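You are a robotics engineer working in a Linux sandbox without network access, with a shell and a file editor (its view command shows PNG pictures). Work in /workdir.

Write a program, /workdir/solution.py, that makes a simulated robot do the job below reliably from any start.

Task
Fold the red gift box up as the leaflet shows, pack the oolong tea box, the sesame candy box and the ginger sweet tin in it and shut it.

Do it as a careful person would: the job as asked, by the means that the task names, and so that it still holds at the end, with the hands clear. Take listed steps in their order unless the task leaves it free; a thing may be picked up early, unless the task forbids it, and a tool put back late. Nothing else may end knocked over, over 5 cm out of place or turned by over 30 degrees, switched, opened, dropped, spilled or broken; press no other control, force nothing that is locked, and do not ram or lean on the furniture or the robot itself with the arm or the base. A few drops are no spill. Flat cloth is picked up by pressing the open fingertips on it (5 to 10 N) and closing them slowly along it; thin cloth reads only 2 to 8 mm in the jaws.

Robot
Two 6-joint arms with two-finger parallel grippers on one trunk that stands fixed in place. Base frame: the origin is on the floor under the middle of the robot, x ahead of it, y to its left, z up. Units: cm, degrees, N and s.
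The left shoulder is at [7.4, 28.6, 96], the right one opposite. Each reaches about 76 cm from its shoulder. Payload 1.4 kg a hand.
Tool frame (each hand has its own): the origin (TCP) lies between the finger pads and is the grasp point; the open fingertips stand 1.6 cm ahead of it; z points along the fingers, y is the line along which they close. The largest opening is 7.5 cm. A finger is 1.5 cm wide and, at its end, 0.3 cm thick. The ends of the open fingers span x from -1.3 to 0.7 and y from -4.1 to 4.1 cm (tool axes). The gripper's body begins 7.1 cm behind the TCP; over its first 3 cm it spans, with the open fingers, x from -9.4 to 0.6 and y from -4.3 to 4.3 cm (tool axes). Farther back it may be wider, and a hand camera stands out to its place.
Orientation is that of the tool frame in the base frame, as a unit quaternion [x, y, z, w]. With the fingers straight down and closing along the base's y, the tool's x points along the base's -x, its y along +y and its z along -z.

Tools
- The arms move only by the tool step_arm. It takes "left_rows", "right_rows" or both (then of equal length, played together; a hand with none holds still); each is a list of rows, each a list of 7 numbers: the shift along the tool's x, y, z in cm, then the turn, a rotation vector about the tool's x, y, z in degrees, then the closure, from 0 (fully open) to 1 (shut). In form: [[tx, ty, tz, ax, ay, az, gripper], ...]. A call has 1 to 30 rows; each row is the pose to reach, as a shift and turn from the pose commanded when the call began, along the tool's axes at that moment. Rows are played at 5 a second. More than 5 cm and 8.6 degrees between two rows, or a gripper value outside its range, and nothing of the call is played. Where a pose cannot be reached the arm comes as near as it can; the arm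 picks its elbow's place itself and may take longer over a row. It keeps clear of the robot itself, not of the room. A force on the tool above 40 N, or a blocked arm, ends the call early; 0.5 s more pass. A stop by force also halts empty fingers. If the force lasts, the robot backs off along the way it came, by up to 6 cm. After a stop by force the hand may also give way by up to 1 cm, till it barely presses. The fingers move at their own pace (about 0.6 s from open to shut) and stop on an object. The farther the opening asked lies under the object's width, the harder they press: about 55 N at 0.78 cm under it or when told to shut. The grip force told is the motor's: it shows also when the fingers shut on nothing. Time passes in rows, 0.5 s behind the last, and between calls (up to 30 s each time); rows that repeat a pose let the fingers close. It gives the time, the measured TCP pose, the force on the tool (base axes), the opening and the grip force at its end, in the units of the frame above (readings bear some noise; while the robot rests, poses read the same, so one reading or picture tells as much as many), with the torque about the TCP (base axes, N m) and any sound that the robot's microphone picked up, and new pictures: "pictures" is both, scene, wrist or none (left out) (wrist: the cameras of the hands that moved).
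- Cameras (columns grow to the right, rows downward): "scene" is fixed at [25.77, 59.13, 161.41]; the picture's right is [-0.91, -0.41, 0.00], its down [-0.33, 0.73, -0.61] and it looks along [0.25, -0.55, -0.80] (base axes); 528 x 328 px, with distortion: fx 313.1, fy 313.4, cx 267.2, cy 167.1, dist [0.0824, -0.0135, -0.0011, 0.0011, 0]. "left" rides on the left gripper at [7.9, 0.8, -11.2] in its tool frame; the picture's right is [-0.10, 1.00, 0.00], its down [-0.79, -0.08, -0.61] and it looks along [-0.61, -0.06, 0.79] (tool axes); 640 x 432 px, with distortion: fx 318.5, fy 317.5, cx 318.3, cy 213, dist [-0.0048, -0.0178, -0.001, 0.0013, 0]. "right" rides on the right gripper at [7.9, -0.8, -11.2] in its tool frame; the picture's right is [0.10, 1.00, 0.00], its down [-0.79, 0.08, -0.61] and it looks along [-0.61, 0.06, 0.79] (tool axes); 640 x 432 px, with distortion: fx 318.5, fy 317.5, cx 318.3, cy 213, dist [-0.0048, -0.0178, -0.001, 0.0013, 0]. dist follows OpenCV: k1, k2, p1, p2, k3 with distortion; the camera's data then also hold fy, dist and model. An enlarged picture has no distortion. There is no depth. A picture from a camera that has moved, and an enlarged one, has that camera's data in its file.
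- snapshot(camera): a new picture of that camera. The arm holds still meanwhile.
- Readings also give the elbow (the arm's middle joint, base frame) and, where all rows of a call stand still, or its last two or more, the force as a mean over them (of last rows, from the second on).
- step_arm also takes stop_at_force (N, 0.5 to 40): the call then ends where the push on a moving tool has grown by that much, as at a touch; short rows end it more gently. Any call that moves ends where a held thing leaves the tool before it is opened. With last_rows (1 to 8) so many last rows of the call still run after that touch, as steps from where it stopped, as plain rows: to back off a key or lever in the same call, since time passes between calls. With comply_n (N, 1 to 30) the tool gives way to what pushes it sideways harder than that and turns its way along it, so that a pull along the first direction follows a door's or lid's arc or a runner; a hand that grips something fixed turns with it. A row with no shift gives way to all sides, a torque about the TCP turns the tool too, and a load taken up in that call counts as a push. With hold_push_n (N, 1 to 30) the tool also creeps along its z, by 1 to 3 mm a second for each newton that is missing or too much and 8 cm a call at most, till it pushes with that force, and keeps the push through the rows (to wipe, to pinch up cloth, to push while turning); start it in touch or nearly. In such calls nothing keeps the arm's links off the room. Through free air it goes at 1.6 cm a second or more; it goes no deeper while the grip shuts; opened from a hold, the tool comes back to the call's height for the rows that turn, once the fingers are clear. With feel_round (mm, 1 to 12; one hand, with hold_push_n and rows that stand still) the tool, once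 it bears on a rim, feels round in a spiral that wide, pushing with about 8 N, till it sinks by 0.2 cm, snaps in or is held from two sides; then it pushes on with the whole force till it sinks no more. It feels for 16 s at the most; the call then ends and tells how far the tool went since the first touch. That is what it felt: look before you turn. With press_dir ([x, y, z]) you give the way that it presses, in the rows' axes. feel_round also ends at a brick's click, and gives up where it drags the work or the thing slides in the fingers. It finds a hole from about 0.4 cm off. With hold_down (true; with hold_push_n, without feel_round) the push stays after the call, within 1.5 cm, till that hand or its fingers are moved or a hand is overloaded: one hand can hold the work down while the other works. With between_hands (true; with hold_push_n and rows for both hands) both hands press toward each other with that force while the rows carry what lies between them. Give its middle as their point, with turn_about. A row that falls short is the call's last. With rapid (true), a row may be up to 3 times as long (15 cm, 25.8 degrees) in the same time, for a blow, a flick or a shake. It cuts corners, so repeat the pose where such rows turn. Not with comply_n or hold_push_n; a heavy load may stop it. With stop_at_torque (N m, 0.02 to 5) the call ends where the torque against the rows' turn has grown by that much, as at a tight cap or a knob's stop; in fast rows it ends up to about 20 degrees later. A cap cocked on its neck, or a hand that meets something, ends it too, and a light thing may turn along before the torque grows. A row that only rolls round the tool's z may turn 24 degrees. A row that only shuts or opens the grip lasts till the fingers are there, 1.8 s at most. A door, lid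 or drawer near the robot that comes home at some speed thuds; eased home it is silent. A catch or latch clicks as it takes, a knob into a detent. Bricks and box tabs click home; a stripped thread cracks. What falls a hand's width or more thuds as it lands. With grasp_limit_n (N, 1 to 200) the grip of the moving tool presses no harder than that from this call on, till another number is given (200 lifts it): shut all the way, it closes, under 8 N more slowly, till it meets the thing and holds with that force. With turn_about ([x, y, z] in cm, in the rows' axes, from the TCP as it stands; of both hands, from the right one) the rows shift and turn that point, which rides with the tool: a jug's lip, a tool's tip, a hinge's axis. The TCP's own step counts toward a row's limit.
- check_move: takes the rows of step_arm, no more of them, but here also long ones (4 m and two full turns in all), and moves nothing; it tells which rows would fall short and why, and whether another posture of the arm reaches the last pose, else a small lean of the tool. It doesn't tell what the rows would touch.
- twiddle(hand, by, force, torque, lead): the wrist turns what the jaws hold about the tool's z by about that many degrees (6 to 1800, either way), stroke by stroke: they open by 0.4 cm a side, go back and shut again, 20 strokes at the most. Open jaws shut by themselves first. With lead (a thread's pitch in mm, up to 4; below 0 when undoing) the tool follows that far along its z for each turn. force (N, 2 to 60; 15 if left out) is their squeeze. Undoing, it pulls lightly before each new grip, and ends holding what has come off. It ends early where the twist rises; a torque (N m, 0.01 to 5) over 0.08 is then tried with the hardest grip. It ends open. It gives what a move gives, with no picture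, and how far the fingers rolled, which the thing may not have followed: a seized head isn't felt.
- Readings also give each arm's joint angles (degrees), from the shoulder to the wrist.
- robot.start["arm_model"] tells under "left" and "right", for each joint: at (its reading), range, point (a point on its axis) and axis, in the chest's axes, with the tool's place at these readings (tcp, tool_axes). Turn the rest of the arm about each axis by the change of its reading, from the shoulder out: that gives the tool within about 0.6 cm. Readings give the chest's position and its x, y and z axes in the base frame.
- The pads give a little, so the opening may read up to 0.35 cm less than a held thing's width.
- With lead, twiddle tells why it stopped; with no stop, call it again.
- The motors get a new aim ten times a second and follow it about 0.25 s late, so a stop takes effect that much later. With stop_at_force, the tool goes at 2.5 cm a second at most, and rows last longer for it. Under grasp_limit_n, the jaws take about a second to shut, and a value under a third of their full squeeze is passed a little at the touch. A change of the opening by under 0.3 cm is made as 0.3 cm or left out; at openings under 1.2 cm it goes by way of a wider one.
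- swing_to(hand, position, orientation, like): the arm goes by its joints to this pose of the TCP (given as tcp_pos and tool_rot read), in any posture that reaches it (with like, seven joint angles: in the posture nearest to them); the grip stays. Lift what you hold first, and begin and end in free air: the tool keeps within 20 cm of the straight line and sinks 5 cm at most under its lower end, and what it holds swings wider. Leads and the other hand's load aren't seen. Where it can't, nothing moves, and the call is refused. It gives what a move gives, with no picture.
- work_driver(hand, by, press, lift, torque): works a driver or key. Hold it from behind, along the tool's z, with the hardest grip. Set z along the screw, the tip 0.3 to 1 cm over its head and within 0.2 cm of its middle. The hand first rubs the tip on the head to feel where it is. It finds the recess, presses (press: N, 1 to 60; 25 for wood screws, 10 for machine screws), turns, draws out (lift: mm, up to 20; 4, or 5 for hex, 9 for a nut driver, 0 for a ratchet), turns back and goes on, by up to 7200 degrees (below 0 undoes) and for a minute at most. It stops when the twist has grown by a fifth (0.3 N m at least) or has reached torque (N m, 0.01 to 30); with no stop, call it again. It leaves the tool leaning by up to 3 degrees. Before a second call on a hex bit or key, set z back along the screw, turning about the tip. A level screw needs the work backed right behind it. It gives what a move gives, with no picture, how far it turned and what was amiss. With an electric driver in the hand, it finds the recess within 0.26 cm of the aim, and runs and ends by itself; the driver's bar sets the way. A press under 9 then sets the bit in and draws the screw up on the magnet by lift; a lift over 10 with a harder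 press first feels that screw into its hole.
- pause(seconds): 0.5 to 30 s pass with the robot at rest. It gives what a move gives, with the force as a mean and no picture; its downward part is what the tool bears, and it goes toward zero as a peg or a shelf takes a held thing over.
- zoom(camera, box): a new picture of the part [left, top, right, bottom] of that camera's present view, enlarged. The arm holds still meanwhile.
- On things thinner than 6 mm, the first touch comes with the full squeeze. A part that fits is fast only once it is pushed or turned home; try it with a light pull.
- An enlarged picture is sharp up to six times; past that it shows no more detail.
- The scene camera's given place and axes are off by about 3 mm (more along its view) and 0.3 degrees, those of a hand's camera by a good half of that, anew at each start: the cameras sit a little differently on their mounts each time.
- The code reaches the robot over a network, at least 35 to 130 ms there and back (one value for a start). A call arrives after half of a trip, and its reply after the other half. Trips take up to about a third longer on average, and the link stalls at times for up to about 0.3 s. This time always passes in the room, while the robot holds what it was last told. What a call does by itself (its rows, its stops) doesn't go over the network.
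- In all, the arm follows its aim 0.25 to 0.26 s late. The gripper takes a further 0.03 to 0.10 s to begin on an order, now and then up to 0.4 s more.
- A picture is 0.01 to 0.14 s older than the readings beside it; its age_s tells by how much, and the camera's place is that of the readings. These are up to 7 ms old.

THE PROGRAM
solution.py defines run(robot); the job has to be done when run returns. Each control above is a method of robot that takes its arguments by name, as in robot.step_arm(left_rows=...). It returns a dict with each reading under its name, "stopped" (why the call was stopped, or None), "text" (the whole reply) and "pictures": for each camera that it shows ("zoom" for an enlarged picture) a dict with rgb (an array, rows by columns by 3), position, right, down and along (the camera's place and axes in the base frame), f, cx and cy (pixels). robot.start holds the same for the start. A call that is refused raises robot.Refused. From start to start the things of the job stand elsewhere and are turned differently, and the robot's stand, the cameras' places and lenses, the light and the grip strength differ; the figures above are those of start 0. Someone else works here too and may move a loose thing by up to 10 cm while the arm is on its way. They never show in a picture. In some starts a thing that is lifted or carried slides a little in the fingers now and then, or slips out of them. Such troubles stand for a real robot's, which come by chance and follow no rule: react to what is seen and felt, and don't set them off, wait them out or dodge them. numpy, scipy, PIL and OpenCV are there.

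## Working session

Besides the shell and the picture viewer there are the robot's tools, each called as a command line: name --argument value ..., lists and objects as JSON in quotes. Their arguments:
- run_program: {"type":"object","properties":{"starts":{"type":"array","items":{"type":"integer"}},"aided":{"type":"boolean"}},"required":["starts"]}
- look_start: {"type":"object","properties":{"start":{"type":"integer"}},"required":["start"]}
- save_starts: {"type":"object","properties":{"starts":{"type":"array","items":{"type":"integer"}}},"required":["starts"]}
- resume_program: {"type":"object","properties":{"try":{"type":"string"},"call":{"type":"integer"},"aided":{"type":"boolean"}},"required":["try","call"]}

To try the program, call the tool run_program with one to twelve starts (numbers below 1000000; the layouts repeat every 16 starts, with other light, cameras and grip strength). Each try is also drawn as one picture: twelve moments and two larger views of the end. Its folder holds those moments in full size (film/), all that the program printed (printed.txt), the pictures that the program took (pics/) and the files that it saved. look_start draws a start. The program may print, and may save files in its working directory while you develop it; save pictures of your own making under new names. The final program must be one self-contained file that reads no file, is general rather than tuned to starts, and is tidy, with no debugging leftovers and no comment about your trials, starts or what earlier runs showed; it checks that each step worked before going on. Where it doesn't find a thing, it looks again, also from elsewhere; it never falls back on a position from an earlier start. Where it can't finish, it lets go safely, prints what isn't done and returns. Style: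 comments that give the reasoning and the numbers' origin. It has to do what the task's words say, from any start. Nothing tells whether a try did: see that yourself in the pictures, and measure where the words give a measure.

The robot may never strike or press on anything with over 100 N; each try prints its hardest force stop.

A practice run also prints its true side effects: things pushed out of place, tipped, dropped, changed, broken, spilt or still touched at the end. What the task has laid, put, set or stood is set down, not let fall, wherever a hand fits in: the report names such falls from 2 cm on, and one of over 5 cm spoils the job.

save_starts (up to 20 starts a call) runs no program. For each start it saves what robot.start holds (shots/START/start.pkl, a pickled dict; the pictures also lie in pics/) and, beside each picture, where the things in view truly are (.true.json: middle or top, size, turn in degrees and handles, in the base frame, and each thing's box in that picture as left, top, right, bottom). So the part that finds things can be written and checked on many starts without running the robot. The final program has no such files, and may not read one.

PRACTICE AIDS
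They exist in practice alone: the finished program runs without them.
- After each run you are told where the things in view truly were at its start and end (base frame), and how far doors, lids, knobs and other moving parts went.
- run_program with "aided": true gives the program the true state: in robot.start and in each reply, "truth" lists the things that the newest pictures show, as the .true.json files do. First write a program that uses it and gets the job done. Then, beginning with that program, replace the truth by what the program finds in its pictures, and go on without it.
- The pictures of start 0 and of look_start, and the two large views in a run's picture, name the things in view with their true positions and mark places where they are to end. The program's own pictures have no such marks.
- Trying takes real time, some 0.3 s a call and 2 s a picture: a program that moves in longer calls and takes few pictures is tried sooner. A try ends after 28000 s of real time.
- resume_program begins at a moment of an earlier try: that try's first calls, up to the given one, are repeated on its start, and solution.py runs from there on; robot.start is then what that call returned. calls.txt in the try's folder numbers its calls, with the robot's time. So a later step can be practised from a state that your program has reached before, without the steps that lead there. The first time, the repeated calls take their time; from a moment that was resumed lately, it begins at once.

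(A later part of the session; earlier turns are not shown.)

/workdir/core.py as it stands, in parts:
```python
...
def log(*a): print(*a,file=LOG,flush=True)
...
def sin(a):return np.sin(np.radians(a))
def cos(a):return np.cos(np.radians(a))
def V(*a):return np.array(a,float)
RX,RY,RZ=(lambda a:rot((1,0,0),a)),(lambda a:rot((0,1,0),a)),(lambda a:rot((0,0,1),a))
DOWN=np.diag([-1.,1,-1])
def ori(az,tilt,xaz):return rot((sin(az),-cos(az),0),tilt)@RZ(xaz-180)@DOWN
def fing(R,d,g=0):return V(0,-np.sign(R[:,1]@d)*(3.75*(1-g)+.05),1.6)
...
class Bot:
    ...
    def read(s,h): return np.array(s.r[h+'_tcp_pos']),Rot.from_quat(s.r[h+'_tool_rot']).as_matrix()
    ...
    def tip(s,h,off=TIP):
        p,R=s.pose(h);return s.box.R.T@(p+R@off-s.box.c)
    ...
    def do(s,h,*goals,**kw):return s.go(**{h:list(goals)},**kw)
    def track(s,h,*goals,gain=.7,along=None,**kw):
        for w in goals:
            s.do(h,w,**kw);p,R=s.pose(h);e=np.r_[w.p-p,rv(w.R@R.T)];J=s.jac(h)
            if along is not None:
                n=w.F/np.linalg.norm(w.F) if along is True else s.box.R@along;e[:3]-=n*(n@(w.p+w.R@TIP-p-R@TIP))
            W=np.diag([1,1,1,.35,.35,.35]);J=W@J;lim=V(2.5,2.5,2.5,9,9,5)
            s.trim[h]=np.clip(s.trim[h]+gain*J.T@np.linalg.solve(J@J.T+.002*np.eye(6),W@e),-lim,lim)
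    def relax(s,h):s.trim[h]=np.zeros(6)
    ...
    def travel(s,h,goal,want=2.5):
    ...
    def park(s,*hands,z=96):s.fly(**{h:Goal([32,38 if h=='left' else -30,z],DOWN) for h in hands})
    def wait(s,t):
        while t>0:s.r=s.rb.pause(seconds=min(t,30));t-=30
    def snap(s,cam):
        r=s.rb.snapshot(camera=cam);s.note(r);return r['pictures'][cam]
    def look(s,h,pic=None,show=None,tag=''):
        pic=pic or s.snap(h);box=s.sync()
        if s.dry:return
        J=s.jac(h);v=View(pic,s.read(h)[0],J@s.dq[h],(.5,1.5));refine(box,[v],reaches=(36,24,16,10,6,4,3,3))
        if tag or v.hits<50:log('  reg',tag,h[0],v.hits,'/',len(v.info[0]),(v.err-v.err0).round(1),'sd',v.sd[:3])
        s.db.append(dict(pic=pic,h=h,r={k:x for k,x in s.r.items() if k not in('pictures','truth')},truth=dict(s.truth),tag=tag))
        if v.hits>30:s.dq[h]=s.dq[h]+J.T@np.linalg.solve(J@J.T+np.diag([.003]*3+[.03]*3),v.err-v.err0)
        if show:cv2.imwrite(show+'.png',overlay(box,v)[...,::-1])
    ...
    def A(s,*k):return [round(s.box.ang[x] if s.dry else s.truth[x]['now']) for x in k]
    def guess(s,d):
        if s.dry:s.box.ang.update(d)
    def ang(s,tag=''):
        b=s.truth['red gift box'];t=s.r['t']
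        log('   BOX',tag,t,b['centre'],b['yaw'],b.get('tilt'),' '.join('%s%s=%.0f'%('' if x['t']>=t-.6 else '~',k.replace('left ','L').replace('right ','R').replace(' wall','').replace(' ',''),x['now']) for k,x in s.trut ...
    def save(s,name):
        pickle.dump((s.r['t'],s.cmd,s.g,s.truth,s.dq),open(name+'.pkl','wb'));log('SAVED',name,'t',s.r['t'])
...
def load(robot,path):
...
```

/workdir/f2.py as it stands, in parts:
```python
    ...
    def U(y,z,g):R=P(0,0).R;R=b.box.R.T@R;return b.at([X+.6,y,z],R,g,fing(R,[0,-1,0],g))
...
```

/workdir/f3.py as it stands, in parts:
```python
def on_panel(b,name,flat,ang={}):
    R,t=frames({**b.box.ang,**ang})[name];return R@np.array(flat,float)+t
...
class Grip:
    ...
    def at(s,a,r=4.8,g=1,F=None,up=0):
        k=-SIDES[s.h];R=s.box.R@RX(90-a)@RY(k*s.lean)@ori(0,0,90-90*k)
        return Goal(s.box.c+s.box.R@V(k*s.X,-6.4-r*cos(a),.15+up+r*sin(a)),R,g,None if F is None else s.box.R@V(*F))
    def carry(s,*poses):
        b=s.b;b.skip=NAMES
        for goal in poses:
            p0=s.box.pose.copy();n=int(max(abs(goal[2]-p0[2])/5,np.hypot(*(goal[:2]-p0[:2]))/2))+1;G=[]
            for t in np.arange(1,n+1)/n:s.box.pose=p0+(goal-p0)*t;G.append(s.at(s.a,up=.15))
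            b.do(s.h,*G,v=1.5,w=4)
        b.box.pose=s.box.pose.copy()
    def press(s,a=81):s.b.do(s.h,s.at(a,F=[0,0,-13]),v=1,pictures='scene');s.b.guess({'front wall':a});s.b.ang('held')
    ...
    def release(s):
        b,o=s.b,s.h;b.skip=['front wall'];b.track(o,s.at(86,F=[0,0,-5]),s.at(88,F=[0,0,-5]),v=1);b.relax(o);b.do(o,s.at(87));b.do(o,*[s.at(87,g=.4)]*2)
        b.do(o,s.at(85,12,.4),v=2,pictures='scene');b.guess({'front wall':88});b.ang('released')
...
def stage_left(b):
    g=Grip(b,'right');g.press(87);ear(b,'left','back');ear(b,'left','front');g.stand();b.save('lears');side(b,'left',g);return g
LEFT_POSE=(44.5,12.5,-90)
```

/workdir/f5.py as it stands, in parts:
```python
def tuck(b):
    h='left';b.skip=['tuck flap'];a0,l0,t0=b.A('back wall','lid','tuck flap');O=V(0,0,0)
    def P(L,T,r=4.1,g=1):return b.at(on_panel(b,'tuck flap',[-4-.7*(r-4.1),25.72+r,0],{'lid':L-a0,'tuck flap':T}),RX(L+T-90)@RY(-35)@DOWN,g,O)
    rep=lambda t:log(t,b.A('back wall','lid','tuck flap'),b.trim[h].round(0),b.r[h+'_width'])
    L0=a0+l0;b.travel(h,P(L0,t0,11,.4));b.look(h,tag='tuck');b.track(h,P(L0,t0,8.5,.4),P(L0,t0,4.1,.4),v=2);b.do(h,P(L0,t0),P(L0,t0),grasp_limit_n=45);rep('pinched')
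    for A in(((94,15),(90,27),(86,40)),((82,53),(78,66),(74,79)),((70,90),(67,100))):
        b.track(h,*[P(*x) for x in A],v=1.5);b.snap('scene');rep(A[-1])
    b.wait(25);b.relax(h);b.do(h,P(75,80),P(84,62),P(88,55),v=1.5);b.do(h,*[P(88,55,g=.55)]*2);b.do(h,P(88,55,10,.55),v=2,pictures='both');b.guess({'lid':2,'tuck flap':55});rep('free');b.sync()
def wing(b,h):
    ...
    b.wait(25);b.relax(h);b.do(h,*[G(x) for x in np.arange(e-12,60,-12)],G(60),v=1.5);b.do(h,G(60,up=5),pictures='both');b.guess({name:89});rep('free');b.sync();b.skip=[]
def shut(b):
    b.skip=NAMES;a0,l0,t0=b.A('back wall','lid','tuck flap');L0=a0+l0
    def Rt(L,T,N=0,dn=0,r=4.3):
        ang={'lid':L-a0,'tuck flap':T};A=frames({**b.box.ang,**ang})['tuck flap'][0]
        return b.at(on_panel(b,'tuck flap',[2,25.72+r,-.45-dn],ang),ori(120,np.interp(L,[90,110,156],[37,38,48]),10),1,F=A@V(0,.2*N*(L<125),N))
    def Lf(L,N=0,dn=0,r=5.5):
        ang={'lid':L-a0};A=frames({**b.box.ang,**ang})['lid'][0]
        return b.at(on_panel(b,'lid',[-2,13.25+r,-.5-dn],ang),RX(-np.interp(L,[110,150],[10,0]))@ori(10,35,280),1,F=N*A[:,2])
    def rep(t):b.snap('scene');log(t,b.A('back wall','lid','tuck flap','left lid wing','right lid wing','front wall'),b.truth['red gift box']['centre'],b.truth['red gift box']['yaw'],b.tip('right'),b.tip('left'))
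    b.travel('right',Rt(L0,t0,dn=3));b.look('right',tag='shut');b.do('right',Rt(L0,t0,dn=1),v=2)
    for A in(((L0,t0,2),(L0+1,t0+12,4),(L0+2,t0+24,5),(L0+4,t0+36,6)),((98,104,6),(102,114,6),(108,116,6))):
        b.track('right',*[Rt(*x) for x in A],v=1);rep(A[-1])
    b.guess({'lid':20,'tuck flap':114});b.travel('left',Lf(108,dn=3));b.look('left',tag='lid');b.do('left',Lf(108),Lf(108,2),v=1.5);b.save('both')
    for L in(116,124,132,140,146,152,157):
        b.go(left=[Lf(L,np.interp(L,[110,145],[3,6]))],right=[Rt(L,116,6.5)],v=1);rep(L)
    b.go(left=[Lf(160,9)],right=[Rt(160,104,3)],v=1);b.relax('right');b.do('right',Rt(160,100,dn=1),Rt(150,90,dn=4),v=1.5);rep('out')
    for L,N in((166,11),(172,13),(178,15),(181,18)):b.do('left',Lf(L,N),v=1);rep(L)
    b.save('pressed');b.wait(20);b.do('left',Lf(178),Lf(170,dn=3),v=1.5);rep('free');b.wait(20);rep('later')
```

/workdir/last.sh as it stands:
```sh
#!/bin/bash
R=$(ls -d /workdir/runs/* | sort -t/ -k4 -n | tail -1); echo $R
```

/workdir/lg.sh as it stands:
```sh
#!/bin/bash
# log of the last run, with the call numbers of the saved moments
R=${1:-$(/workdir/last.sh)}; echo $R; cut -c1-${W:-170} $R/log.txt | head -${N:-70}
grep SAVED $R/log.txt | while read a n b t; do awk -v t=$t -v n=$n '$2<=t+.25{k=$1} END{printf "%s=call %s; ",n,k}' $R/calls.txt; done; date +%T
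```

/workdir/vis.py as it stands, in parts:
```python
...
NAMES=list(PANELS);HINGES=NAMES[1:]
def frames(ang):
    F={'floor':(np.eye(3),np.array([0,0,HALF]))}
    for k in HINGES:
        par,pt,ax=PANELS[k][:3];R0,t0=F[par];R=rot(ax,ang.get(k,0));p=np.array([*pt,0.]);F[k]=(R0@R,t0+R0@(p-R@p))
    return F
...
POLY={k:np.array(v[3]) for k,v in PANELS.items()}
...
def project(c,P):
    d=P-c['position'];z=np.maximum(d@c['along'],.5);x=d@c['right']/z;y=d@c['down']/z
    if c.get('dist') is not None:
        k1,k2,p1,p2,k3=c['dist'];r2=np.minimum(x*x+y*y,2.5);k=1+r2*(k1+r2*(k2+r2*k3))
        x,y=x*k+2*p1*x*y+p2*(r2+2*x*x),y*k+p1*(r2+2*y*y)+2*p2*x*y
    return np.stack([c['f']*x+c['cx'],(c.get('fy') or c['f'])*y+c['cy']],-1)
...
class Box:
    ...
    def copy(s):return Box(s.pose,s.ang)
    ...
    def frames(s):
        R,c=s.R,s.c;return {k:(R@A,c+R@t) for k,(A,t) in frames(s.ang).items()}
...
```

```bash
cd /workdir; python3 - <<'E'
s=open('f5.py').read()
s=s.replace("for A in(((94,15),(90,27),(86,40)),((82,53),(78,66),(74,79)),((70,90),(67,100))):","for A in(((94,15),(89,27),(84,40)),((78,53),(72,66),(66,79)),((61,90),(56,101))):")
s=s.replace("b.do(h,P(75,80),P(84,62),P(88,55),v=1.5);b.do(h,*[P(88,55,g=.55)]*2);b.do(h,P(88,55,10,.55),v=2,pictures='both');b.guess({'lid':2,'tuck flap':55})","b.do(h,P(64,82),P(72,66),P(77,58),v=1.5);b.do(h,*[P(77,58,g=.55)]*2);b.do(h,P(77,58,10,.55),v=2,pictures='both');b.guess({'lid':-12,'tuck flap':58})")
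open('f5.py','w').write(s)
s=open('f3.py').read()
s=s.replace("g=Grip(b,'right');g.press(87)","g=Grip(b,'right');g.press(90.5)")
open('f3.py','w').write(s)
E
cat > e23.py <<'E'
def run(robot):
    b=load(robot,'067_start15/boxed')
    g=Grip(b,'right',1);g.carry(V(43.5,12.5,-90));g.press(90.5);tuck(b);b.save('tuck');wing(b,'left');g.release();b.park('right','left');b.save('lwing')
    g=Grip(b,'left',1);g.press(90.5);wing(b,'right');g.release();b.park('left','right');b.save('wings');shut(b);b.park('left','right');b.snap('scene');b.ang('end')
E
./mk.sh f1.py f2.py f3.py f4.py f5.py e23.py; FROM=067_start15/boxed python3 fake.py 15
```

```text
call 16 ['left'] elbow 99 lim 35 arms 7.3 body 18.9 -0.1 lid/18 b.track(h,*[P(*x) for x in A],v=1.5);b.snap('scene');rep(A[-1])
call 18 ['left'] elbow 99 lim 35 arms 7.2 body 18.6 -0.3 lid/18 b.wait(25);b.relax(h);b.do(h,P(64,82),P(72,66),P(77,58),v=1.5);b.do(h,
  FLY UNREACH right 0.7081610851885888 [ 48.  66.   7.  71. 102. -56.]
 dry run ok
```

```bash
cd /workdir; sed -i "s/g=Grip(b,'left',1);g.press(90.5)/g=Grip(b,'left',1);g.carry(V(41,11,-92));g.press(90.5)/" e23.py; ./mk.sh f1.py f2.py f3.py f4.py f5.py e23.py; FROM=067_start15/boxed python3 fake.py 15
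```

```text
call 16 ['left'] elbow 99 lim 35 arms 7.3 body 18.9 -0.1 lid/18 b.track(h,*[P(*x) for x in A],v=1.5);b.snap('scene');rep(A[-1])
call 18 ['left'] elbow 99 lim 35 arms 7.2 body 18.6 -0.3 lid/18 b.wait(25);b.relax(h);b.do(h,P(64,82),P(72,66),P(77,58),v=1.5);b.do(h,
call 51 ['left'] elbow 99 lim 40 arms 40.2 body 4.9 0.6 left lid wing/5 def press(s,a=81):s.b.do(s.h,s.at(a,F=[0,0,-13]),v=1,pictures='scene')
 dry run ok
```

resume_program --try "067_start15" --call 475 --aided true

```text
start 15: the program ran to its end; ended at 1038 s after 149 calls; force stops 0; side effects: none; picture: runs/071_start15/film.png
truly, at the start (base frame, cm): red gift box middle [48.7, 10.7, 74.1], turned 4.0 degrees; oolong tea box middle [50.7, -26.3, 75.5], turned 30.0 degrees; red gift box inside top [48.7, 11.1, 74.3], turned 4.0 degrees; sesame candy box middle [46.9, -19.7, 75.3], turned 30.0 degrees; ginger sweet tin middle [43.0, -12.9, 75.3], turned 30.0 degrees; red gift box left wall top middle [31.3, 9.5, 74.1], turned to 0.0 degrees (shut 90.0, open 0.0); red gift box left outer wall middle [35.0, 9.7, 74.1], turned to 0.0 degrees (shut 90.0, open 0.0); red gift box left inner wall middle [27.6, 9.2, 74.1], turned to 0.0 degrees (shut 90.0, open 0.0); red gift box left back ear middle [35.2, 19.4, 74.1], turned to 0.0 degrees (shut 90.0, open 0.0); red gift box left front ear middle [36.6, 0.1, 74.1], turned to -0.0 degrees (shut 90.0, open 0.0); red gift box left lid wing middle [35.6, 29.3, 74.1], turned to 0.0 degrees (shut 90.0, open 0.0); red gift box back wall middle [48.0, 20.5, 74.1], turned to -0.0 degrees (shut 90.0, open 0.0); red gift box front wall middle [49.4, 1.0, 74.1], turned to 0.0 degrees (shut 90.0, open 0.0); red gift box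 lid middle [47.3, 30.1, 74.1], turned to 0.0 degrees (shut 90.0, open 0.0); red gift box right outer wall middle [62.4, 11.7, 74.1], turned to 0.0 degrees (shut 90.0, open 0.0); red gift box right back ear middle [60.9, 21.3, 74.1], turned to 0.0 degrees (shut 90.0, open 0.0)
truly, at the end (base frame, cm): red gift box middle [33.3, 9.8, 74.1], turned -81.0 degrees; oolong tea box middle [50.7, -26.2, 75.5], turned 30.0 degrees; sesame candy box middle [46.9, -19.6, 75.3], turned 30.0 degrees; ginger sweet tin middle [43.8, -10.8, 75.3], turned 38.0 degrees; red gift box left lid wing middle [34.1, 19.2, 86.5], turned to 91.1 degrees (shut 90.0, open 0.0); red gift box left wall top middle [31.7, 19.7, 81.0], turned to 79.3 degrees (shut 90.0, open 0.0); red gift box left outer wall middle [31.6, 20.0, 77.6], turned to 89.7 degrees (shut 90.0, open 0.0); red gift box tuck flap middle [33.6, 9.9, 93.4], turned to 70.6 degrees (shut 90.0, open 0.0); gift tray middle [46.9, -19.6, 74.7], turned 30.0 degrees; red gift box lid middle [38.1, 10.6, 87.0], turned to 12.8 degrees (shut 90.0, open 0.0); red gift box right lid wing middle [37.1, 1.2, 86.5], turned to 91.2 degrees (shut 90.0, open 0.0); red gift box back wall middle [39.6, 10.9, 77.6], turned to 90.8 degrees (shut 90.0, open 0.0); red gift box right wall top middle [34.9, -0.1, 81.0], turned to 88.4 degrees (shut 90.0, open 0.0); red gift box front wall middle [27.0, 8.8, 77.5], turned to 90.4 degrees (shut 90.0, open 0.0); red gift box right outer wall middle [35.0, -0.4, 77.6], turned to 89.6 degrees (shut 90.0, open 0.0)
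truly, parts that move: red gift box left wall top turns from 90 (shut) to 0 (open) degrees: 0 at the start, 0 to 79.5 on the way, 79.3 at the end; red gift box left outer wall turns from 90 (shut) to 0 (open) degrees: 0 at the start, 0 to 89.7 on the way, 89.7 at the end; red gift box left inner wall turns from 90 (shut) to 0 (open) degrees: 0 at the start, 0 to 100 on the way, 100 at the end; red gift box left back ear turns from 90 (shut) to 0 (open) degrees: 0 at the start, 0 to 89.6 on the way, 89.6 at the end; red gift box left front ear turns from 90 (shut) to 0 (open) degrees: -0 at the start, -0 to 89.6 on the way, 89.6 at the end; red gift box left lid wing turns from 90 (shut) to 0 (open) degrees: 0 at the start, -1.1 to 152 on the way, 91.1 at the end; red gift box back wall turns from 90 (shut) to 0 (open) degrees: -0 at the start, -0 to 91.1 on the way, 90.8 at the end; red gift box front wall turns from 90 (shut) to 0 (open) degrees: 0 at the start, 0 to 91.1 on the way, 90.4 at the end
```

```bash
cd /workdir; W=190 N=200 ./lg.sh | grep -v "  reg"
```

```text
/workdir/runs/071_start15
resume 753.0 753.1
grip t 761.6 r tip [ 3.37 -6.61  3.83] F [-1. -0.  0.] w 0.22
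   BOX held 765.0 [44.1, 12.5, 74.2] -90.0 0 Lwalltop=80 Louter=90 Linner=100 ~Lbackear=90 Lfrontear=90 back=90 front=90 lid=10 Router=90 ~Rbackear=90 ~tuckflap=3 ~Rfrontear=90 Rwalltop=89 R
pinched [90, 11, 3] [-0.  0.  0.  0. -0. -1.] 0.55
(84, 40) [86, 3, 33] [-0.  0.  0. -3.  0. -1.] 0.22
(66, 79) [85, -16, 75] [ 0.  1.  0. -2.  1. -1.] 0.22
(56, 101) [84, -26, 99] [ 0.  1. -0. -1.  1. -0.] 0.22
free [89, -12, 58] [0. 0. 0. 0. 0. 0.] 3.43
SAVED tuck t 809.1
  wing 27 [14, -12, 91] [-13.47   6.03  11.65] [-0. -1. -0. -1. -2.  0.]
  wing 71 [38, -2, 91] [-11.14   4.38  12.83] [ 0. -1.  1.  0. -1.  0.]
  wing 115 [121, -13, 91] [-6.97  3.49 13.14] [ 1.  0.  1.  1. -3.  1.]
  wing 148 [140, -16, 88] [-6.21  5.54 12.23] [-0.  0. -0.  0. -1.  0.]
  wing 158 [150, -18, 87] [-5.69  6.39 12.28] [ 0.  0. -0. -0. -1.  0.]
  wing free [91, -11, 89] [-15.82   2.39  13.92] [0. 0. 0. 0. 0. 0.]
   BOX released 865.4 [43.9, 12.3, 74.1] -90.0 0 Lwalltop=79 Louter=90 Linner=100 Lbackear=90 Lfrontear=90 Llidwing=91 ~back=89 front=90 ~lid=-11 Router=90 Rbackear=90 ~tuckflap=58 ~Rfrontea
SAVED lwing t 873.4
grip t 881.1 l tip [-3.49 -6.39  3.74] F [0. 1. 1.] w 0.22
   BOX held 883.6 [41.5, 11.3, 74.1] -92.0 0 Lwalltop=79 Louter=90 Linner=100 Lbackear=90 Lfrontear=90 Llidwing=91 back=89 front=91 ~lid=-10 ~Router=90 ~Rbackear=90 ~tuckflap=58 Rfrontear=90
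  wing 27 [14, -10, 91] [13.6   6.08 11.92] [ 0. -1.  1. -3.  1.  1.]
  wing 71 [68, -2, 91] [10.91  3.71 12.56] [ 0. -1.  1. -1.  0.  1.]
  wing 115 [114, -10, 91] [ 8.18  4.05 13.17] [ 0. -0.  0.  0.  1.  0.]
  wing 148 [143, -14, 88] [ 6.27  5.59 12.33] [ 0.  0. -0.  1. -1.  1.]
  wing 155 [152, -14, 88] [ 5.78  6.02 12.24] [ 0.  0. -0.  0. -1.  1.]
  wing free [92, -11, 89] [15.43  2.48 14.18] [0. 0. 0. 0. 0. 0.]
   BOX released 936.9 [41.2, 11.2, 74.1] -92.0 0 Lwalltop=79 Louter=90 Linner=100 ~Lbackear=90 ~Lfrontear=90 Llidwing=91 ~back=89 front=90 ~lid=-11 Router=90 Rbackear=90 ~tuckflap=58 Rlidwin
SAVED wings t 946.3
(83, 94, 6) [90, -3, 93, 91, 92, 90] [41.2, 11.2, 74.1] -92.0 [ 2.    3.67 19.76] [-26.28 -10.28  20.35]
(108, 116, 6) [91, 17, 116, 91, 92, 90] [41.2, 11.2, 74.1] -92.0 [ 2.08 -0.03 17.3 ] [-26.28 -10.28  20.35]
SAVED both t 966.2
116 [91, 32, 123, 91, 91, 90] [41.0, 11.2, 74.1] -90.0 [ 3.07 -3.32 13.18] [-2.21  3.83 11.74]
124 [91, 10, 76, 91, 91, 90] [37.0, 11.0, 74.1] -79.0 [ 3.31 -4.04 11.65] [-2.42  2.03 10.59]
132 [91, 8, 76, 91, 91, 90] [36.3, 11.0, 74.2] -80.0 [ 3.1  -3.65 11.45] [-2.77  1.4   9.75]
140 [91, 7, 80, 91, 91, 90] [35.5, 11.0, 74.2] -79.0 [ 2.85 -3.72 11.12] [-2.96  0.75  8.92]
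146 [91, 6, 86, 91, 91, 90] [34.9, 11.0, 74.3] -77.0 [ 2.62 -3.68 10.54] [-3.09  0.23  8.19]
152 [91, 6, 92, 91, 91, 90] [34.8, 11.0, 74.2] -77.0 [ 2.34 -3.79  9.75] [-3.16  0.13  7.65]
157 [90, 7, 98, 91, 91, 90] [34.8, 11.0, 74.2] -77.0 [ 2.1  -3.68  9.29] [-3.18  0.08  7.52]
out [91, 7, 88, 91, 91, 90] [34.2, 11.1, 74.1] -80.0 [  2.35 -10.7   10.63] [-3.36 -0.5   7.31]
166 [91, 10, 72, 91, 91, 90] [33.6, 10.6, 74.2] -80.0 [  2.36 -10.71  10.61] [-3.81 -1.1   6.15]
172 [91, 11, 71, 91, 91, 90] [33.1, 10.5, 74.1] -79.0 [  2.35 -10.71  10.61] [-4.44 -1.85  3.96]
178 [91, 14, 71, 91, 91, 90] [33.1, 10.5, 74.1] -81.0 [  2.35 -10.72  10.62] [-4.89 -1.32  3.12]
181 [91, 14, 71, 91, 91, 90] [33.1, 10.5, 74.1] -81.0 [  2.34 -10.72  10.62] [-5.59 -1.48  1.55]
SAVED pressed t 980.0
free [91, 13, 71, 91, 91, 90] [33.3, 9.8, 74.1] -81.0 [  2.24 -10.71  10.69] [-2.16  1.01 10.67]
later [91, 13, 71, 91, 91, 90] [33.3, 9.8, 74.1] -81.0 [  2.19 -10.75  10.75] [-2.13  1.1  10.8 ]
  travel right 7 0 [np.float64(2.2), 9]
   BOX end 1037.9 [33.3, 9.8, 74.1] -81.0 0 Lwalltop=79 Louter=90 Linner=100 ~Lbackear=90 Lfrontear=90 Llidwing=91 back=91 front=90 lid=13 ~Router=90 ~Rbackear=90 tuckflap=71 Rlidwing=91 ~Rf
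tuck=call 501; lwing=call 535; wings=call 575; both=call 590; pressed=call 615; 20:11:55
```

```bash
cd /workdir
python3 - <<'E'
s=open('/workdir/f5.py').read()
s=s[:s.index('def shut(b)')]+'''def shut(b,h='left',lean=15,r=4.2):
    b.skip=NAMES;a0,l0,t0=b.A('back wall','lid','tuck flap');L0=a0+l0;k=-SIDES[h]
    def hand(t):return RX(t)@RY(k*lean)@ori(0,0,90-90*k)
    def front(L,T,F=(0,0),w=7.5,dn=0):
        R=hand(np.interp(L,[80,112,160],[0,-8,38]));P=on_panel(b,'tuck flap',[0,25.72+r,-.2-dn],{'lid':L-a0,'tuck flap':T})
        return b.at(P,R,1-w/7.5,fing(R,[0,1,0],1-w/7.5),[0,*F])
    def rear(L,N,t,w=7.5,dn=0):
        R=hand(t);P=on_panel(b,'lid',[0,22.4,-.2-dn],{'lid':L-a0})
        return b.at(P,R,1-w/7.5,fing(R,[0,-1,0],1-w/7.5),[0,0,-N])
    push=lambda L,T,N:(-N*sin(L+T)+.3*N*cos(L+T),N*cos(L+T)+.3*N*sin(L+T))
    def rep(t):b.snap('scene');log(t,b.A('back wall','lid','tuck flap','left lid wing','right lid wing','front wall'),b.truth['red gift box']['centre'],b.truth['red gift box']['yaw'],b.tip(h),b.r[h+'_width'],b.trim[h].round(0))
    b.travel(h,front(L0,t0,dn=3));b.look(h,tag='shut');b.do(h,front(L0,t0,dn=1),v=2)
    for A in(((L0,t0,1),(L0+1,t0+12,3),(L0+2,t0+24,4),(L0+5,t0+36,5)),((92,100,6),(99,106,6),(106,110,6),(112,112,6))):
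        b.track(h,*[front(L,T,push(L,T,N)) for L,T,N in A],v=1);rep(A[-1])
    b.do(h,*[front(112,112,push(112,112,6),w) for w in(6.8,6.1,5.4)],v=1);b.track(h,front(113,113,(1,-6),4.8),front(115,116,(0,-6),4.3),v=1);rep('V');b.snap(h);b.save('vee')
    for A in((121,127),(133,139),(144,148),(152,),(156,),(159,)):
        b.track(h,*[front(L,116,(0,-5),4.3) for L in A],v=1);rep(A[-1])
    b.snap(h);b.save('in')
    b.do(h,*[rear(159,5,t,w) for t,w in((36,4.9),(33,5.6),(29,6.4),(25,7.5))],v=1);rep('open')
    for L,N in((164,6),(169,7),(174,8),(179,9),(181,14)):b.track(h,rear(L,N,np.interp(L,[160,180],[25,10])),v=1,along=True);rep(L)
    b.save('pressed');b.wait(30);b.relax(h);b.do(h,rear(178,0,10),rear(178,0,10,dn=2),rear(178,0,10,dn=6),v=1);rep('free');b.wait(20);rep('later')
'''
open('/workdir/f5.py','w').write(s)
E
cat > e24.py <<'E'
def run(robot):
    b=load(robot,'071_start15/wings')
    shut(b);b.park('left');b.snap('scene');b.ang('end')
E
./mk.sh f1.py f2.py f3.py f4.py f5.py e24.py; FROM=071_start15/wings python3 fake.py 15
```

```text
call 3 ['left'] elbow 7 lim 1 arms 26.8 body 22.1 9.0  b.track(h,*[front(L,T,push(L,T,N)) for L,T,N in A],v=1);rep(A[-1])
  FLY UNREACH left 5.48070751150503 [ 22.  62.   7.  88.  76. -70.]
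  UNREACH  left 1 [53.85  9.16 96.98] e 0.72 [ 23.  60.  15.  88.  75. -69.]
  UNREACH  left 1 [50.46  9.84 94.85] e 0.63 [ 24.  56.  29.  88.  75. -68.]
 dry run ok
```

```bash
cd /workdir; cat > p15.py <<'E'
from pl import *
for pose in((41,11,-92),(39,14,-90),(39,14,-110)):
  print(pose)
  for L,T,w in((79,58,7.5),(85,94,7.5),(112,112,4.3),(135,116,4.3),(159,116,4.3)):
    box=Box(pose,{'back wall':90,'lid':L-90,'tuck flap':T});A,t=frames(box.ang)['tuck flap'];P=A@V(0,29.9,-.2)+t;s=''
    for lean in(0,15,30):
      ok=[]
      for tilt in range(-30,61,5):
        R=RX(tilt)@RY(-lean)@DOWN;H=hand(box,'left',P,R,1-w/7.5,fing(R,[0,1,0],1-w/7.5))
        if H['lim']>5 and H['q'][2]>18 and H['body']>1:ok.append(tilt)
      s+=' lean%d:%s'%(lean,(ok[0],ok[-1]) if ok else None)
    print(L,T,s)
E
python3 p15.py
```

```text
(41, 11, -92)
79 58  lean0:(15, 60) lean15:(10, 60) lean30:(5, 60)
85 94  lean0:(10, 60) lean15:(0, 60) lean30:(-5, 60)
112 112  lean0:(-5, 60) lean15:(-10, 60) lean30:(-20, 60)
135 116  lean0:(-15, 60) lean15:(-20, 60) lean30:(-25, 60)
159 116  lean0:(-20, 60) lean15:(-30, 60) lean30:(-30, 60)
(39, 14, -90)
79 58  lean0:(10, 60) lean15:(5, 60) lean30:(0, 60)
85 94  lean0:(5, 60) lean15:(0, 60) lean30:(-5, 60)
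112 112  lean0:(-10, 60) lean15:(-15, 60) lean30:(-20, 60)
135 116  lean0:(-20, 60) lean15:(-25, 60) lean30:(-30, 55)
159 116  lean0:(-25, 60) lean15:(-30, 60) lean30:(-30, 50)
(39, 14, -110)
79 58  lean0:(10, 60) lean15:(10, 60) lean30:(10, 60)
85 94  lean0:(5, 60) lean15:(0, 60) lean30:(5, 60)
112 112  lean0:(-10, 60) lean15:(-10, 60) lean30:(-10, 60)
135 116  lean0:(-20, 60) lean15:(-20, 55) lean30:(-20, 60)
159 116  lean0:(-25, 50) lean15:(-25, 50) lean30:(-25, 50)
```

```bash
cd /workdir; sed -i "s/lean=15,r=4.2/lean=22,r=4.2/; s/np.interp(L,\[80,112,160\],\[0,-8,38\])/np.interp(L,[79,85,112,160],[17,8,-6,38])/" f5.py; ./mk.sh f1.py f2.py f3.py f4.py f5.py e24.py; FROM=071_start15/wings python3 fake.py 15
```

```text
 dry run ok
```

resume_program --try "071_start15" --call 575 --aided true

```text
start 15: the program ran to its end; ended at 1047 s after 54 calls; force stops 0; side effects: none; picture: runs/072_start15/film.png
truly, at the start (base frame, cm): red gift box middle [48.7, 10.7, 74.1], turned 4.0 degrees; oolong tea box middle [50.7, -26.3, 75.5], turned 30.0 degrees; red gift box inside top [48.7, 11.1, 74.3], turned 4.0 degrees; sesame candy box middle [46.9, -19.7, 75.3], turned 30.0 degrees; ginger sweet tin middle [43.0, -12.9, 75.3], turned 30.0 degrees; red gift box left wall top middle [31.3, 9.5, 74.1], turned to 0.0 degrees (shut 90.0, open 0.0); red gift box left outer wall middle [35.0, 9.7, 74.1], turned to 0.0 degrees (shut 90.0, open 0.0); red gift box left inner wall middle [27.6, 9.2, 74.1], turned to 0.0 degrees (shut 90.0, open 0.0); red gift box left back ear middle [35.2, 19.4, 74.1], turned to 0.0 degrees (shut 90.0, open 0.0); red gift box left front ear middle [36.6, 0.1, 74.1], turned to -0.0 degrees (shut 90.0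, open 0.0); red gift box left lid wing middle [35.6, 29.3, 74.1], turned to 0.0 degrees (shut 90.0, open 0.0); red gift box back wall middle [48.0, 20.5, 74.1], turned to -0.0 degrees (shut 90.0, open 0.0); red gift box front wall middle [49.4, 1.0, 74.1], turned to 0.0 degrees (shut 90.0, open 0.0); red gift box lid middle [47.3, 30.1, 74.1], turned to 0.0 degrees (shut 90.0, open 0.0); red gift box right outer wall middle [62.4, 11.7, 74.1], turned to 0.0 degrees (shut 90.0, open 0.0); red gift box right back ear middle [60.9, 21.3, 74.1], turned to 0.0 degrees (shut 90.0, open 0.0)
truly, at the end (base frame, cm): red gift box middle [35.6, 11.2, 74.1], turned -91.0 degrees; oolong tea box middle [50.7, -26.2, 75.5], turned 30.0 degrees; red gift box inside top [36.0, 11.2, 74.3], turned -91.0 degrees; sesame candy box middle [46.9, -19.6, 75.3], turned 30.0 degrees; ginger sweet tin middle [43.8, -10.8, 75.3], turned 38.0 degrees; red gift box left lid wing middle [36.9, 20.3, 85.4], turned to 90.8 degrees (shut 90.0, open 0.0); red gift box left wall top middle [35.7, 21.2, 81.0], turned to 79.2 degrees (shut 90.0, open 0.0); red gift box left outer wall middle [35.7, 21.5, 77.6], turned to 89.7 degrees (shut 90.0, open 0.0); red gift box left inner wall middle [35.7, 20.8, 77.7], turned to 100.1 degrees (shut 90.0, open 0.0); red gift box tuck flap middle [33.2, 11.2, 92.3], turned to 57.3 degrees (shut 90.0, open 0.0); gift tray middle [46.9, -19.6, 74.7], turned 30.0 degrees; red gift box lid middle [39.1, 11.1, 86.5], turned to 27.1 degrees (shut 90.0, open 0.0); red gift box front wall middle [29.3, 11.2, 77.5], turned to 90.6 degrees (shut 90.0, open 0.0); red gift box right lid wing middle [36.7, 2.0, 85.4], turned to 91.3 degrees (shut 90.0, open 0.0); red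 gift box back wall middle [42.0, 11.1, 77.6], turned to 90.2 degrees (shut 90.0, open 0.0); red gift box right wall top middle [35.5, 1.1, 81.0], turned to 85.9 degrees (shut 90.0, open 0.0)
truly, parts that move: red gift box left wall top turns from 90 (shut) to 0 (open) degrees: 0 at the start, 0 to 79.5 on the way, 79.2 at the end; red gift box left outer wall turns from 90 (shut) to 0 (open) degrees: 0 at the start, 0 to 89.7 on the way, 89.7 at the end; red gift box left inner wall turns from 90 (shut) to 0 (open) degrees: 0 at the start, 0 to 100.1 on the way, 100.1 at the end; red gift box left back ear turns from 90 (shut) to 0 (open) degrees: 0 at the start, 0 to 0 on the way, 0 at the end; red gift box left front ear turns from 90 (shut) to 0 (open) degrees: -0 at the start, -0 to -0 on the way, -0 at the end; red gift box left lid wing turns from 90 (shut) to 0 (open) degrees: 0 at the start, -1.1 to 152 on the way, 90.8 at the end; red gift box back wall turns from 90 (shut) to 0 (open) degrees: -0 at the start, -0 to 91.1 on the way, 90.2 at the end; red gift box front wall turns from 90 (shut) to 0 (open) degrees: 0 at the start, 0 to 91.1 on the way, 90.6 at the end
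```

```bash
cd /workdir; W=190 N=200 ./lg.sh | grep -v "  reg"
```

```text
/workdir/runs/072_start15
resume 946.3 946.3
(84, 94, 5) [90, -2, 97, 91, 92, 90] [41.2, 11.2, 74.1] -92.0 [-0.29  6.87 19.97] 7.49 [-0. -0. -1. -4. -0. -1.]
(112, 112, 6) [90, 1, 77, 91, 92, 90] [41.3, 11.2, 74.2] -92.0 [ 0.26  3.53 14.38] 7.49 [ 0. -1. -0.  2. -3.  0.]
V [90, -4, 60, 91, 91, 90] [35.4, 11.7, 74.7] -92.0 [ 0.03 -0.27 14.86] 4.9 [ 0. -2. -0.  1. -2.  0.]
SAVED vee t 965.5
127 [90, -2, 67, 91, 91, 90] [35.5, 11.6, 74.2] -91.0 [-0.05 -1.17 14.21] 4.9 [ 0. -1. -0. -1. -1. -0.]
139 [90, -1, 82, 91, 91, 90] [35.5, 11.5, 74.2] -91.0 [-0.14 -0.22 13.65] 4.9 [ 1.  1.  1.  0. -3.  1.]
148 [90, 1, 93, 91, 91, 90] [35.3, 11.1, 74.2] -91.0 [ 0.01  0.18 13.38] 4.9 [ 1.  2.  2.  5. -8.  4.]
152 [90, 1, 97, 91, 91, 90] [35.3, 11.1, 74.2] -91.0 [-0.11  0.06 12.76] 4.9 [ 1.  2.  2.  8. -9.  5.]
156 [84, 67, 60, 91, 91, 89] [36.2, 10.8, 77.0] -90.0 [ 0.17 -2.84  9.91] 4.9 [ 1.  2.  2.  8. -9.  4.]
159 [84, 67, 62, 91, 91, 91] [36.2, 10.8, 76.9] -90.0 [ 0.05 -2.98  9.74] 4.9 [ 1.  2.  2.  7. -9.  4.]
SAVED in t 975.6
open [89, 44, 60, 91, 91, 91] [38.1, 10.4, 74.2] -92.0 [ 0.92 -5.01  9.06] 7.51 [ 1.  2.  2.  7. -9.  4.]
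164 [90, 43, 60, 91, 91, 91] [38.1, 10.3, 74.3] -91.0 [ 0.92 -4.87  9.14] 7.51 [ 1.  2.  2.  9. -8.  4.]
169 [90, 41, 60, 91, 91, 91] [38.1, 10.3, 74.4] -91.0 [ 0.89 -4.7   9.22] 7.51 [ 1.  1.  1.  9. -8.  4.]
174 [90, 43, 60, 91, 91, 91] [38.2, 10.3, 74.8] -91.0 [ 1.   -4.22  9.4 ] 7.51 [ 1.  1.  0.  9. -9.  5.]
179 [90, 52, 60, 91, 91, 91] [38.4, 10.2, 76.0] -91.0 [ 1.1  -3.02  9.45] 7.51 [ 1. -1. -0.  9. -9.  5.]
181 [90, 54, 59, 91, 91, 91] [38.4, 10.2, 76.2] -91.0 [ 1.12 -2.86  9.34] 7.51 [ 1. -2. -1.  9. -9.  5.]
SAVED pressed t 981.1
free [90, 26, 58, 91, 91, 91] [35.6, 11.2, 74.2] -91.0 [-0.13 -6.35 12.23] 7.49 [0. 0. 0. 0. 0. 0.]
later [90, 26, 58, 91, 91, 91] [35.6, 11.2, 74.2] -91.0 [-0.09 -6.3  12.28] 7.49 [0. 0. 0. 0. 0. 0.]
  travel left 249 -0.3 [np.float64(-0.4), 9]
   BOX end 1046.6 [35.6, 11.2, 74.1] -91.0 0 Lwalltop=79 Louter=90 Linner=100 ~Lbackear=90 ~Lfrontear=90 Llidwing=91 back=90 front=91 lid=27 ~Router=90 ~Rbackear=90 tuckflap=57 Rlidwing=91 ~
vee=call 593; in=call 609; pressed=call 621; 20:26:31
```

```bash
cd /workdir; ls runs/072_start15/pics/*.png | head -12; sed -n 576,595p runs/072_start15/calls.txt | cut -c1-150
```

```text
runs/072_start15/pics/633_left.png
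runs/072_start15/pics/639_scene.png
runs/072_start15/pics/644_scene.png
runs/072_start15/pics/648_scene.png
runs/072_start15/pics/649_left.png
runs/072_start15/pics/652_scene.png
runs/072_start15/pics/655_scene.png
runs/072_start15/pics/658_scene.png
runs/072_start15/pics/660_scene.png
runs/072_start15/pics/662_scene.png
runs/072_start15/pics/664_scene.png
runs/072_start15/pics/665_left.png
576 953.0 s step_arm
577 953.1 s snapshot
578 953.9 s step_arm
579 954.8 s step_arm
580 956.0 s step_arm
581 956.8 s step_arm
582 957.7 s step_arm
583 957.8 s snapshot
584 958.8 s step_arm
585 959.7 s step_arm
586 960.7 s step_arm
587 961.6 s step_arm
588 961.7 s snapshot
589 963.6 s step_arm
590 964.5 s step_arm
591 965.5 s step_arm
592 965.5 s snapshot
593 965.6 s snapshot
594 966.4 s step_arm
595 967.4 s step_arm
```

```bash
cd /workdir; python3 - <<'E'
import cv2,numpy as np
P='runs/072_start15/pics/'
a=[cv2.resize(cv2.imread(P+f)[90:230,200:380],None,fx=2.6,fy=2.6,interpolation=cv2.INTER_CUBIC) for f in('639_scene.png','644_scene.png')]
w=cv2.resize(cv2.imread(P+'633_left.png'),(540,364))
cv2.imwrite('v.png',np.hstack(a+[w]))
E
```

```text
(no output)
```

View /workdir/v.png

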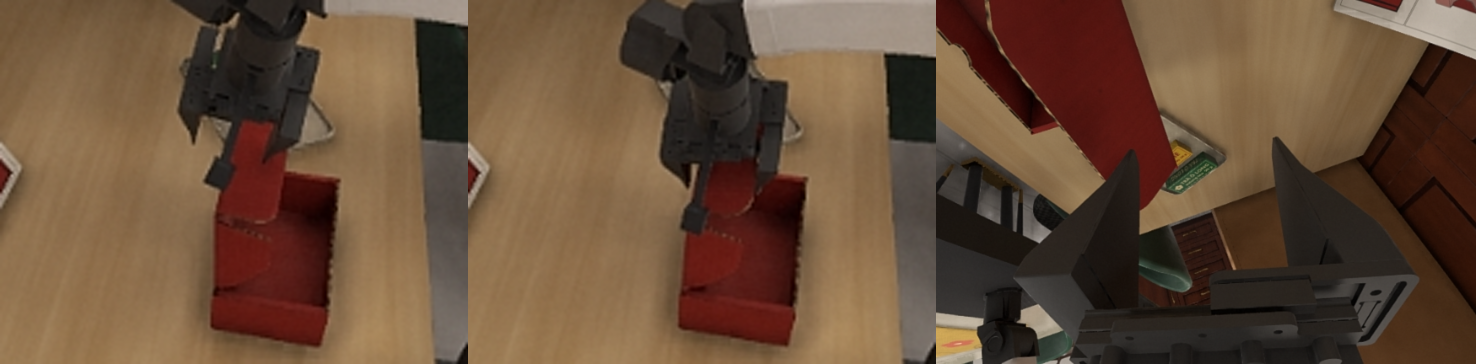

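```bash
cd /workdir; grep reg runs/072_start15/log.txt; cat > t5.py <<'E'
from pl import *
import json
def pic(f):
    j=json.load(open(f.replace('.png','.json')));j={k:np.array(v) if isinstance(v,list) else v for k,v in j.items()};j['rgb']=cv2.imread(f)[...,::-1].copy();return j
c=pickle.load(open('shots/15/start.pkl','rb'))['pictures']['scene'];im=cv2.imread('runs/072_start15/pics/639_scene.png')
box=Box([41.2,11.2,-92],{'back wall':90,'lid':-2,'tuck flap':97,'left lid wing':91,'right lid wing':92});k=6
im=cv2.resize(im[110:200,240:330],None,fx=k,fy=k,interpolation=cv2.INTER_CUBIC);U=lambda P:tuple(((project(c,P)-[240,110]+.5)*k).astype(int))
R,t=box.frames()['tuck flap']
for x,y in POLY['tuck flap']:cv2.circle(im,U(R@V(x,y,0)+t),3,(0,255,255),-1)
H=RX(9)@RY(-22)@DOWN
for s in(1,-1):cv2.circle(im,U(box.c+box.R@(V(-.29,6.87,19.97)+H@V(0,s*3.75,0))),3,(0,255,0),-1)
cv2.imwrite('v.png',im)
E
python3 t5.py
```

```text
  reg shut l 71 / 91 [-0.7 -0.3  0.1  0.9  0.8 -0.6] sd [0.06 0.23 0.12]
```

View /workdir/v.png

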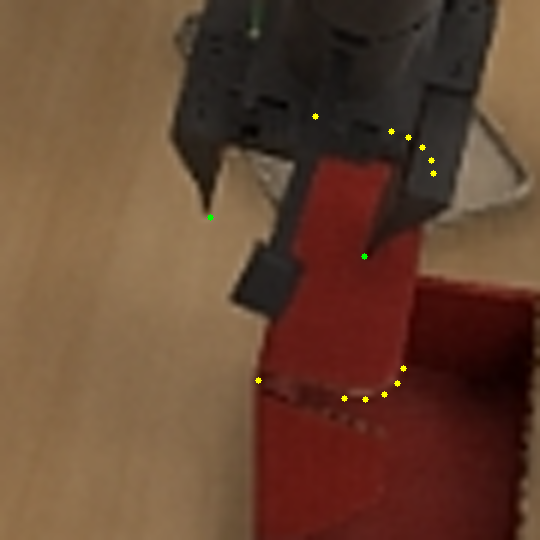

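```bash
cd /workdir; python3 - <<'E'
s=open('/workdir/f5.py').read()
s=s[:s.index('def shut(b')]+'''def shut(b,h='left',lean=27,r=3.7):
    b.skip=NAMES;a0,l0,t0=b.A('back wall','lid','tuck flap');L0=a0+l0;k=-SIDES[h]
    def hand(t):return RX(t)@RY(k*lean)@ori(0,0,90-90*k)
    def front(L,T,F=(0,0),w=7.5,dn=0):
        R=hand(np.interp(L+T,[137,180,195,215,276],[17,6,0,-9,48]));P=on_panel(b,'tuck flap',[0,25.72+r,-.2-dn],{'lid':L-a0,'tuck flap':T})
        return b.at(P,R,1-w/7.5,fing(R,[0,1,0],1-w/7.5),[0,*F])
    def rear(L,N,t,w=7.5,dn=0):
        R=hand(t);P=on_panel(b,'lid',[0,23,-.2-dn],{'lid':L-a0})
        return b.at(P,R,1-w/7.5,fing(R,[0,-1,0],1-w/7.5),[0,0,-N])
    push=lambda L,T,N:(-N*sin(L+T),N*cos(L+T))
    def rep(t):b.snap('scene');log(t,b.A('back wall','lid','tuck flap','left lid wing','right lid wing','front wall'),b.truth['red gift box']['centre'],b.truth['red gift box']['yaw'],b.tip(h),b.r[h+'_width'],b.trim[h].round(0))
    b.travel(h,front(L0,t0,dn=3));b.look(h,tag='shut');b.do(h,front(L0,t0,dn=1),v=2)
    for A in(((L0,t0,1),(L0+1,t0+12,3),(L0+2,t0+24,4),(L0+5,t0+36,5)),((87,101,6),(89,106,6))):
        b.track(h,*[front(L,T,push(L,T,N)) for L,T,N in A],v=1);rep(A[-1])
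    b.do(h,*[front(89,106,push(89,106,6),w) for w in(6.8,6.1,5.4,4.7)],v=1);rep('near');b.track(h,front(92,108,(1,-7),4.2),front(96,112,(1,-7),3.9),front(100,115,(1,-7),3.9),v=1);rep('V');b.snap(h);b.save('vee')
    for A in((106,112),(118,124),(130,136),(142,147),(152,),(156,),(159,)):
        b.track(h,*[front(L,115,(0,np.interp(L,[100,150],[-7,-4])),3.9) for L in A],v=1);rep(A[-1])
        if b.A('tuck flap')[0]<90 and not b.dry:return
    b.snap(h);b.save('in')
    b.do(h,*[rear(160,5,t,w) for t,w in((42,4.2),(35,4.8),(29,5.8),(22,7.5))],v=1);rep('open')
    for L,N in((164,6),(169,7),(174,8),(179,9),(181,14)):b.track(h,rear(L,N,np.interp(L,[160,180],[22,10])),v=1,along=True);rep(L)
    b.save('pressed');b.wait(30);b.relax(h);b.do(h,rear(178,0,10),rear(178,0,10,dn=2),rear(178,0,10,dn=6),v=1);rep('free');b.wait(20);rep('later')
'''
open('/workdir/f5.py','w').write(s)
E
./mk.sh f1.py f2.py f3.py f4.py f5.py e24.py; FROM=071_start15/wings python3 fake.py 15
```

```text
 dry run ok
```

resume_program --try "071_start15" --call 575 --aided true

```text
start 15: the program ran to its end; ended at 1040 s after 56 calls; force stops 0; side effects: none; picture: runs/073_start15/film.png
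truly, at the start (base frame, cm): red gift box middle [48.7, 10.7, 74.1], turned 4.0 degrees; oolong tea box middle [50.7, -26.3, 75.5], turned 30.0 degrees; red gift box inside top [48.7, 11.1, 74.3], turned 4.0 degrees; sesame candy box middle [46.9, -19.7, 75.3], turned 30.0 degrees; ginger sweet tin middle [43.0, -12.9, 75.3], turned 30.0 degrees; red gift box left wall top middle [31.3, 9.5, 74.1], turned to 0.0 degrees (shut 90.0, open 0.0); red gift box left outer wall middle [35.0, 9.7, 74.1], turned to 0.0 degrees (shut 90.0, open 0.0); red gift box left inner wall middle [27.6, 9.2, 74.1], turned to 0.0 degrees (shut 90.0, open 0.0); red gift box left back ear middle [35.2, 19.4, 74.1], turned to 0.0 degrees (shut 90.0, open 0.0); red gift box left front ear middle [36.6, 0.1, 74.1], turned to -0.0 degrees (shut 90.0, open 0.0); red gift box left lid wing middle [35.6, 29.3, 74.1], turned to 0.0 degrees (shut 90.0, open 0.0); red gift box back wall middle [48.0, 20.5, 74.1], turned to -0.0 degrees (shut 90.0, open 0.0); red gift box front wall middle [49.4, 1.0, 74.1], turned to 0.0 degrees (shut 90.0, open 0.0); red gift box lid middle [47.3, 30.1, 74.1], turned to 0.0 degrees (shut 90.0, open 0.0); red gift box right outer wall middle [62.4, 11.7, 74.1], turned to 0.0 degrees (shut 90.0, open 0.0); red gift box right back ear middle [60.9, 21.3, 74.1], turned to 0.0 degrees (shut 90.0, open 0.0)
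truly, at the end (base frame, cm): red gift box middle [39.7, 11.0, 74.1], turned -91.0 degrees; oolong tea box middle [50.7, -26.2, 75.5], turned 30.0 degrees; red gift box inside top [40.1, 11.0, 74.3], turned -91.0 degrees; sesame candy box middle [46.9, -19.6, 75.3], turned 30.0 degrees; ginger sweet tin middle [43.8, -10.8, 75.3], turned 38.0 degrees; red gift box left wall top middle [39.9, 21.0, 81.0], turned to 79.3 degrees (shut 90.0, open 0.0); red gift box left outer wall middle [39.9, 21.3, 77.6], turned to 89.7 degrees (shut 90.0, open 0.0); red gift box left lid wing middle [39.9, 20.1, 78.4], turned to 90.9 degrees (shut 90.0, open 0.0); gift tray middle [46.9, -19.6, 74.7], turned 30.0 degrees; red gift box lid middle [39.8, 11.0, 80.9], turned to 89.4 degrees (shut 90.0, open 0.0); red gift box tuck flap middle [33.6, 11.1, 77.9], turned to 90.3 degrees (shut 90.0, open 0.0); red gift box front wall middle [33.3, 11.1, 77.5], turned to 89.4 degrees (shut 90.0, open 0.0); red gift box right wall top middle [39.6, 0.9, 81.0], turned to 88.4 degrees (shut 90.0, open 0.0); red gift box back wall middle [46.1, 10.9, 77.6], turned to 90.6 degrees (shut 90.0, open 0.0); red gift box right outer wall middle [39.6, 0.6, 77.6], turned to 89.6 degrees (shut 90.0, open 0.0); red gift box right inner wall middle [39.6, 1.3, 77.6], turned to 91.0 degrees (shut 90.0, open 0.0)
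truly, parts that move: red gift box left wall top turns from 90 (shut) to 0 (open) degrees: 0 at the start, 0 to 79.3 on the way, 79.3 at the end; red gift box left outer wall turns from 90 (shut) to 0 (open) degrees: 0 at the start, 0 to 89.7 on the way, 89.7 at the end; red gift box left inner wall turns from 90 (shut) to 0 (open) degrees: 0 at the start, 0 to 100 on the way, 100 at the end; red gift box left back ear turns from 90 (shut) to 0 (open) degrees: 0 at the start, 0 to 89.6 on the way, 89.6 at the end; red gift box left front ear turns from 90 (shut) to 0 (open) degrees: -0 at the start, -0 to -0 on the way, -0 at the end; red gift box left lid wing turns from 90 (shut) to 0 (open) degrees: 0 at the start, 0 to 90.9 on the way, 90.9 at the end; red gift box back wall turns from 90 (shut) to 0 (open) degrees: -0 at the start, -0 to 91.1 on the way, 90.6 at the end; red gift box front wall turns from 90 (shut) to 0 (open) degrees: 0 at the start, 0 to 90.4 on the way, 89.4 at the end
```

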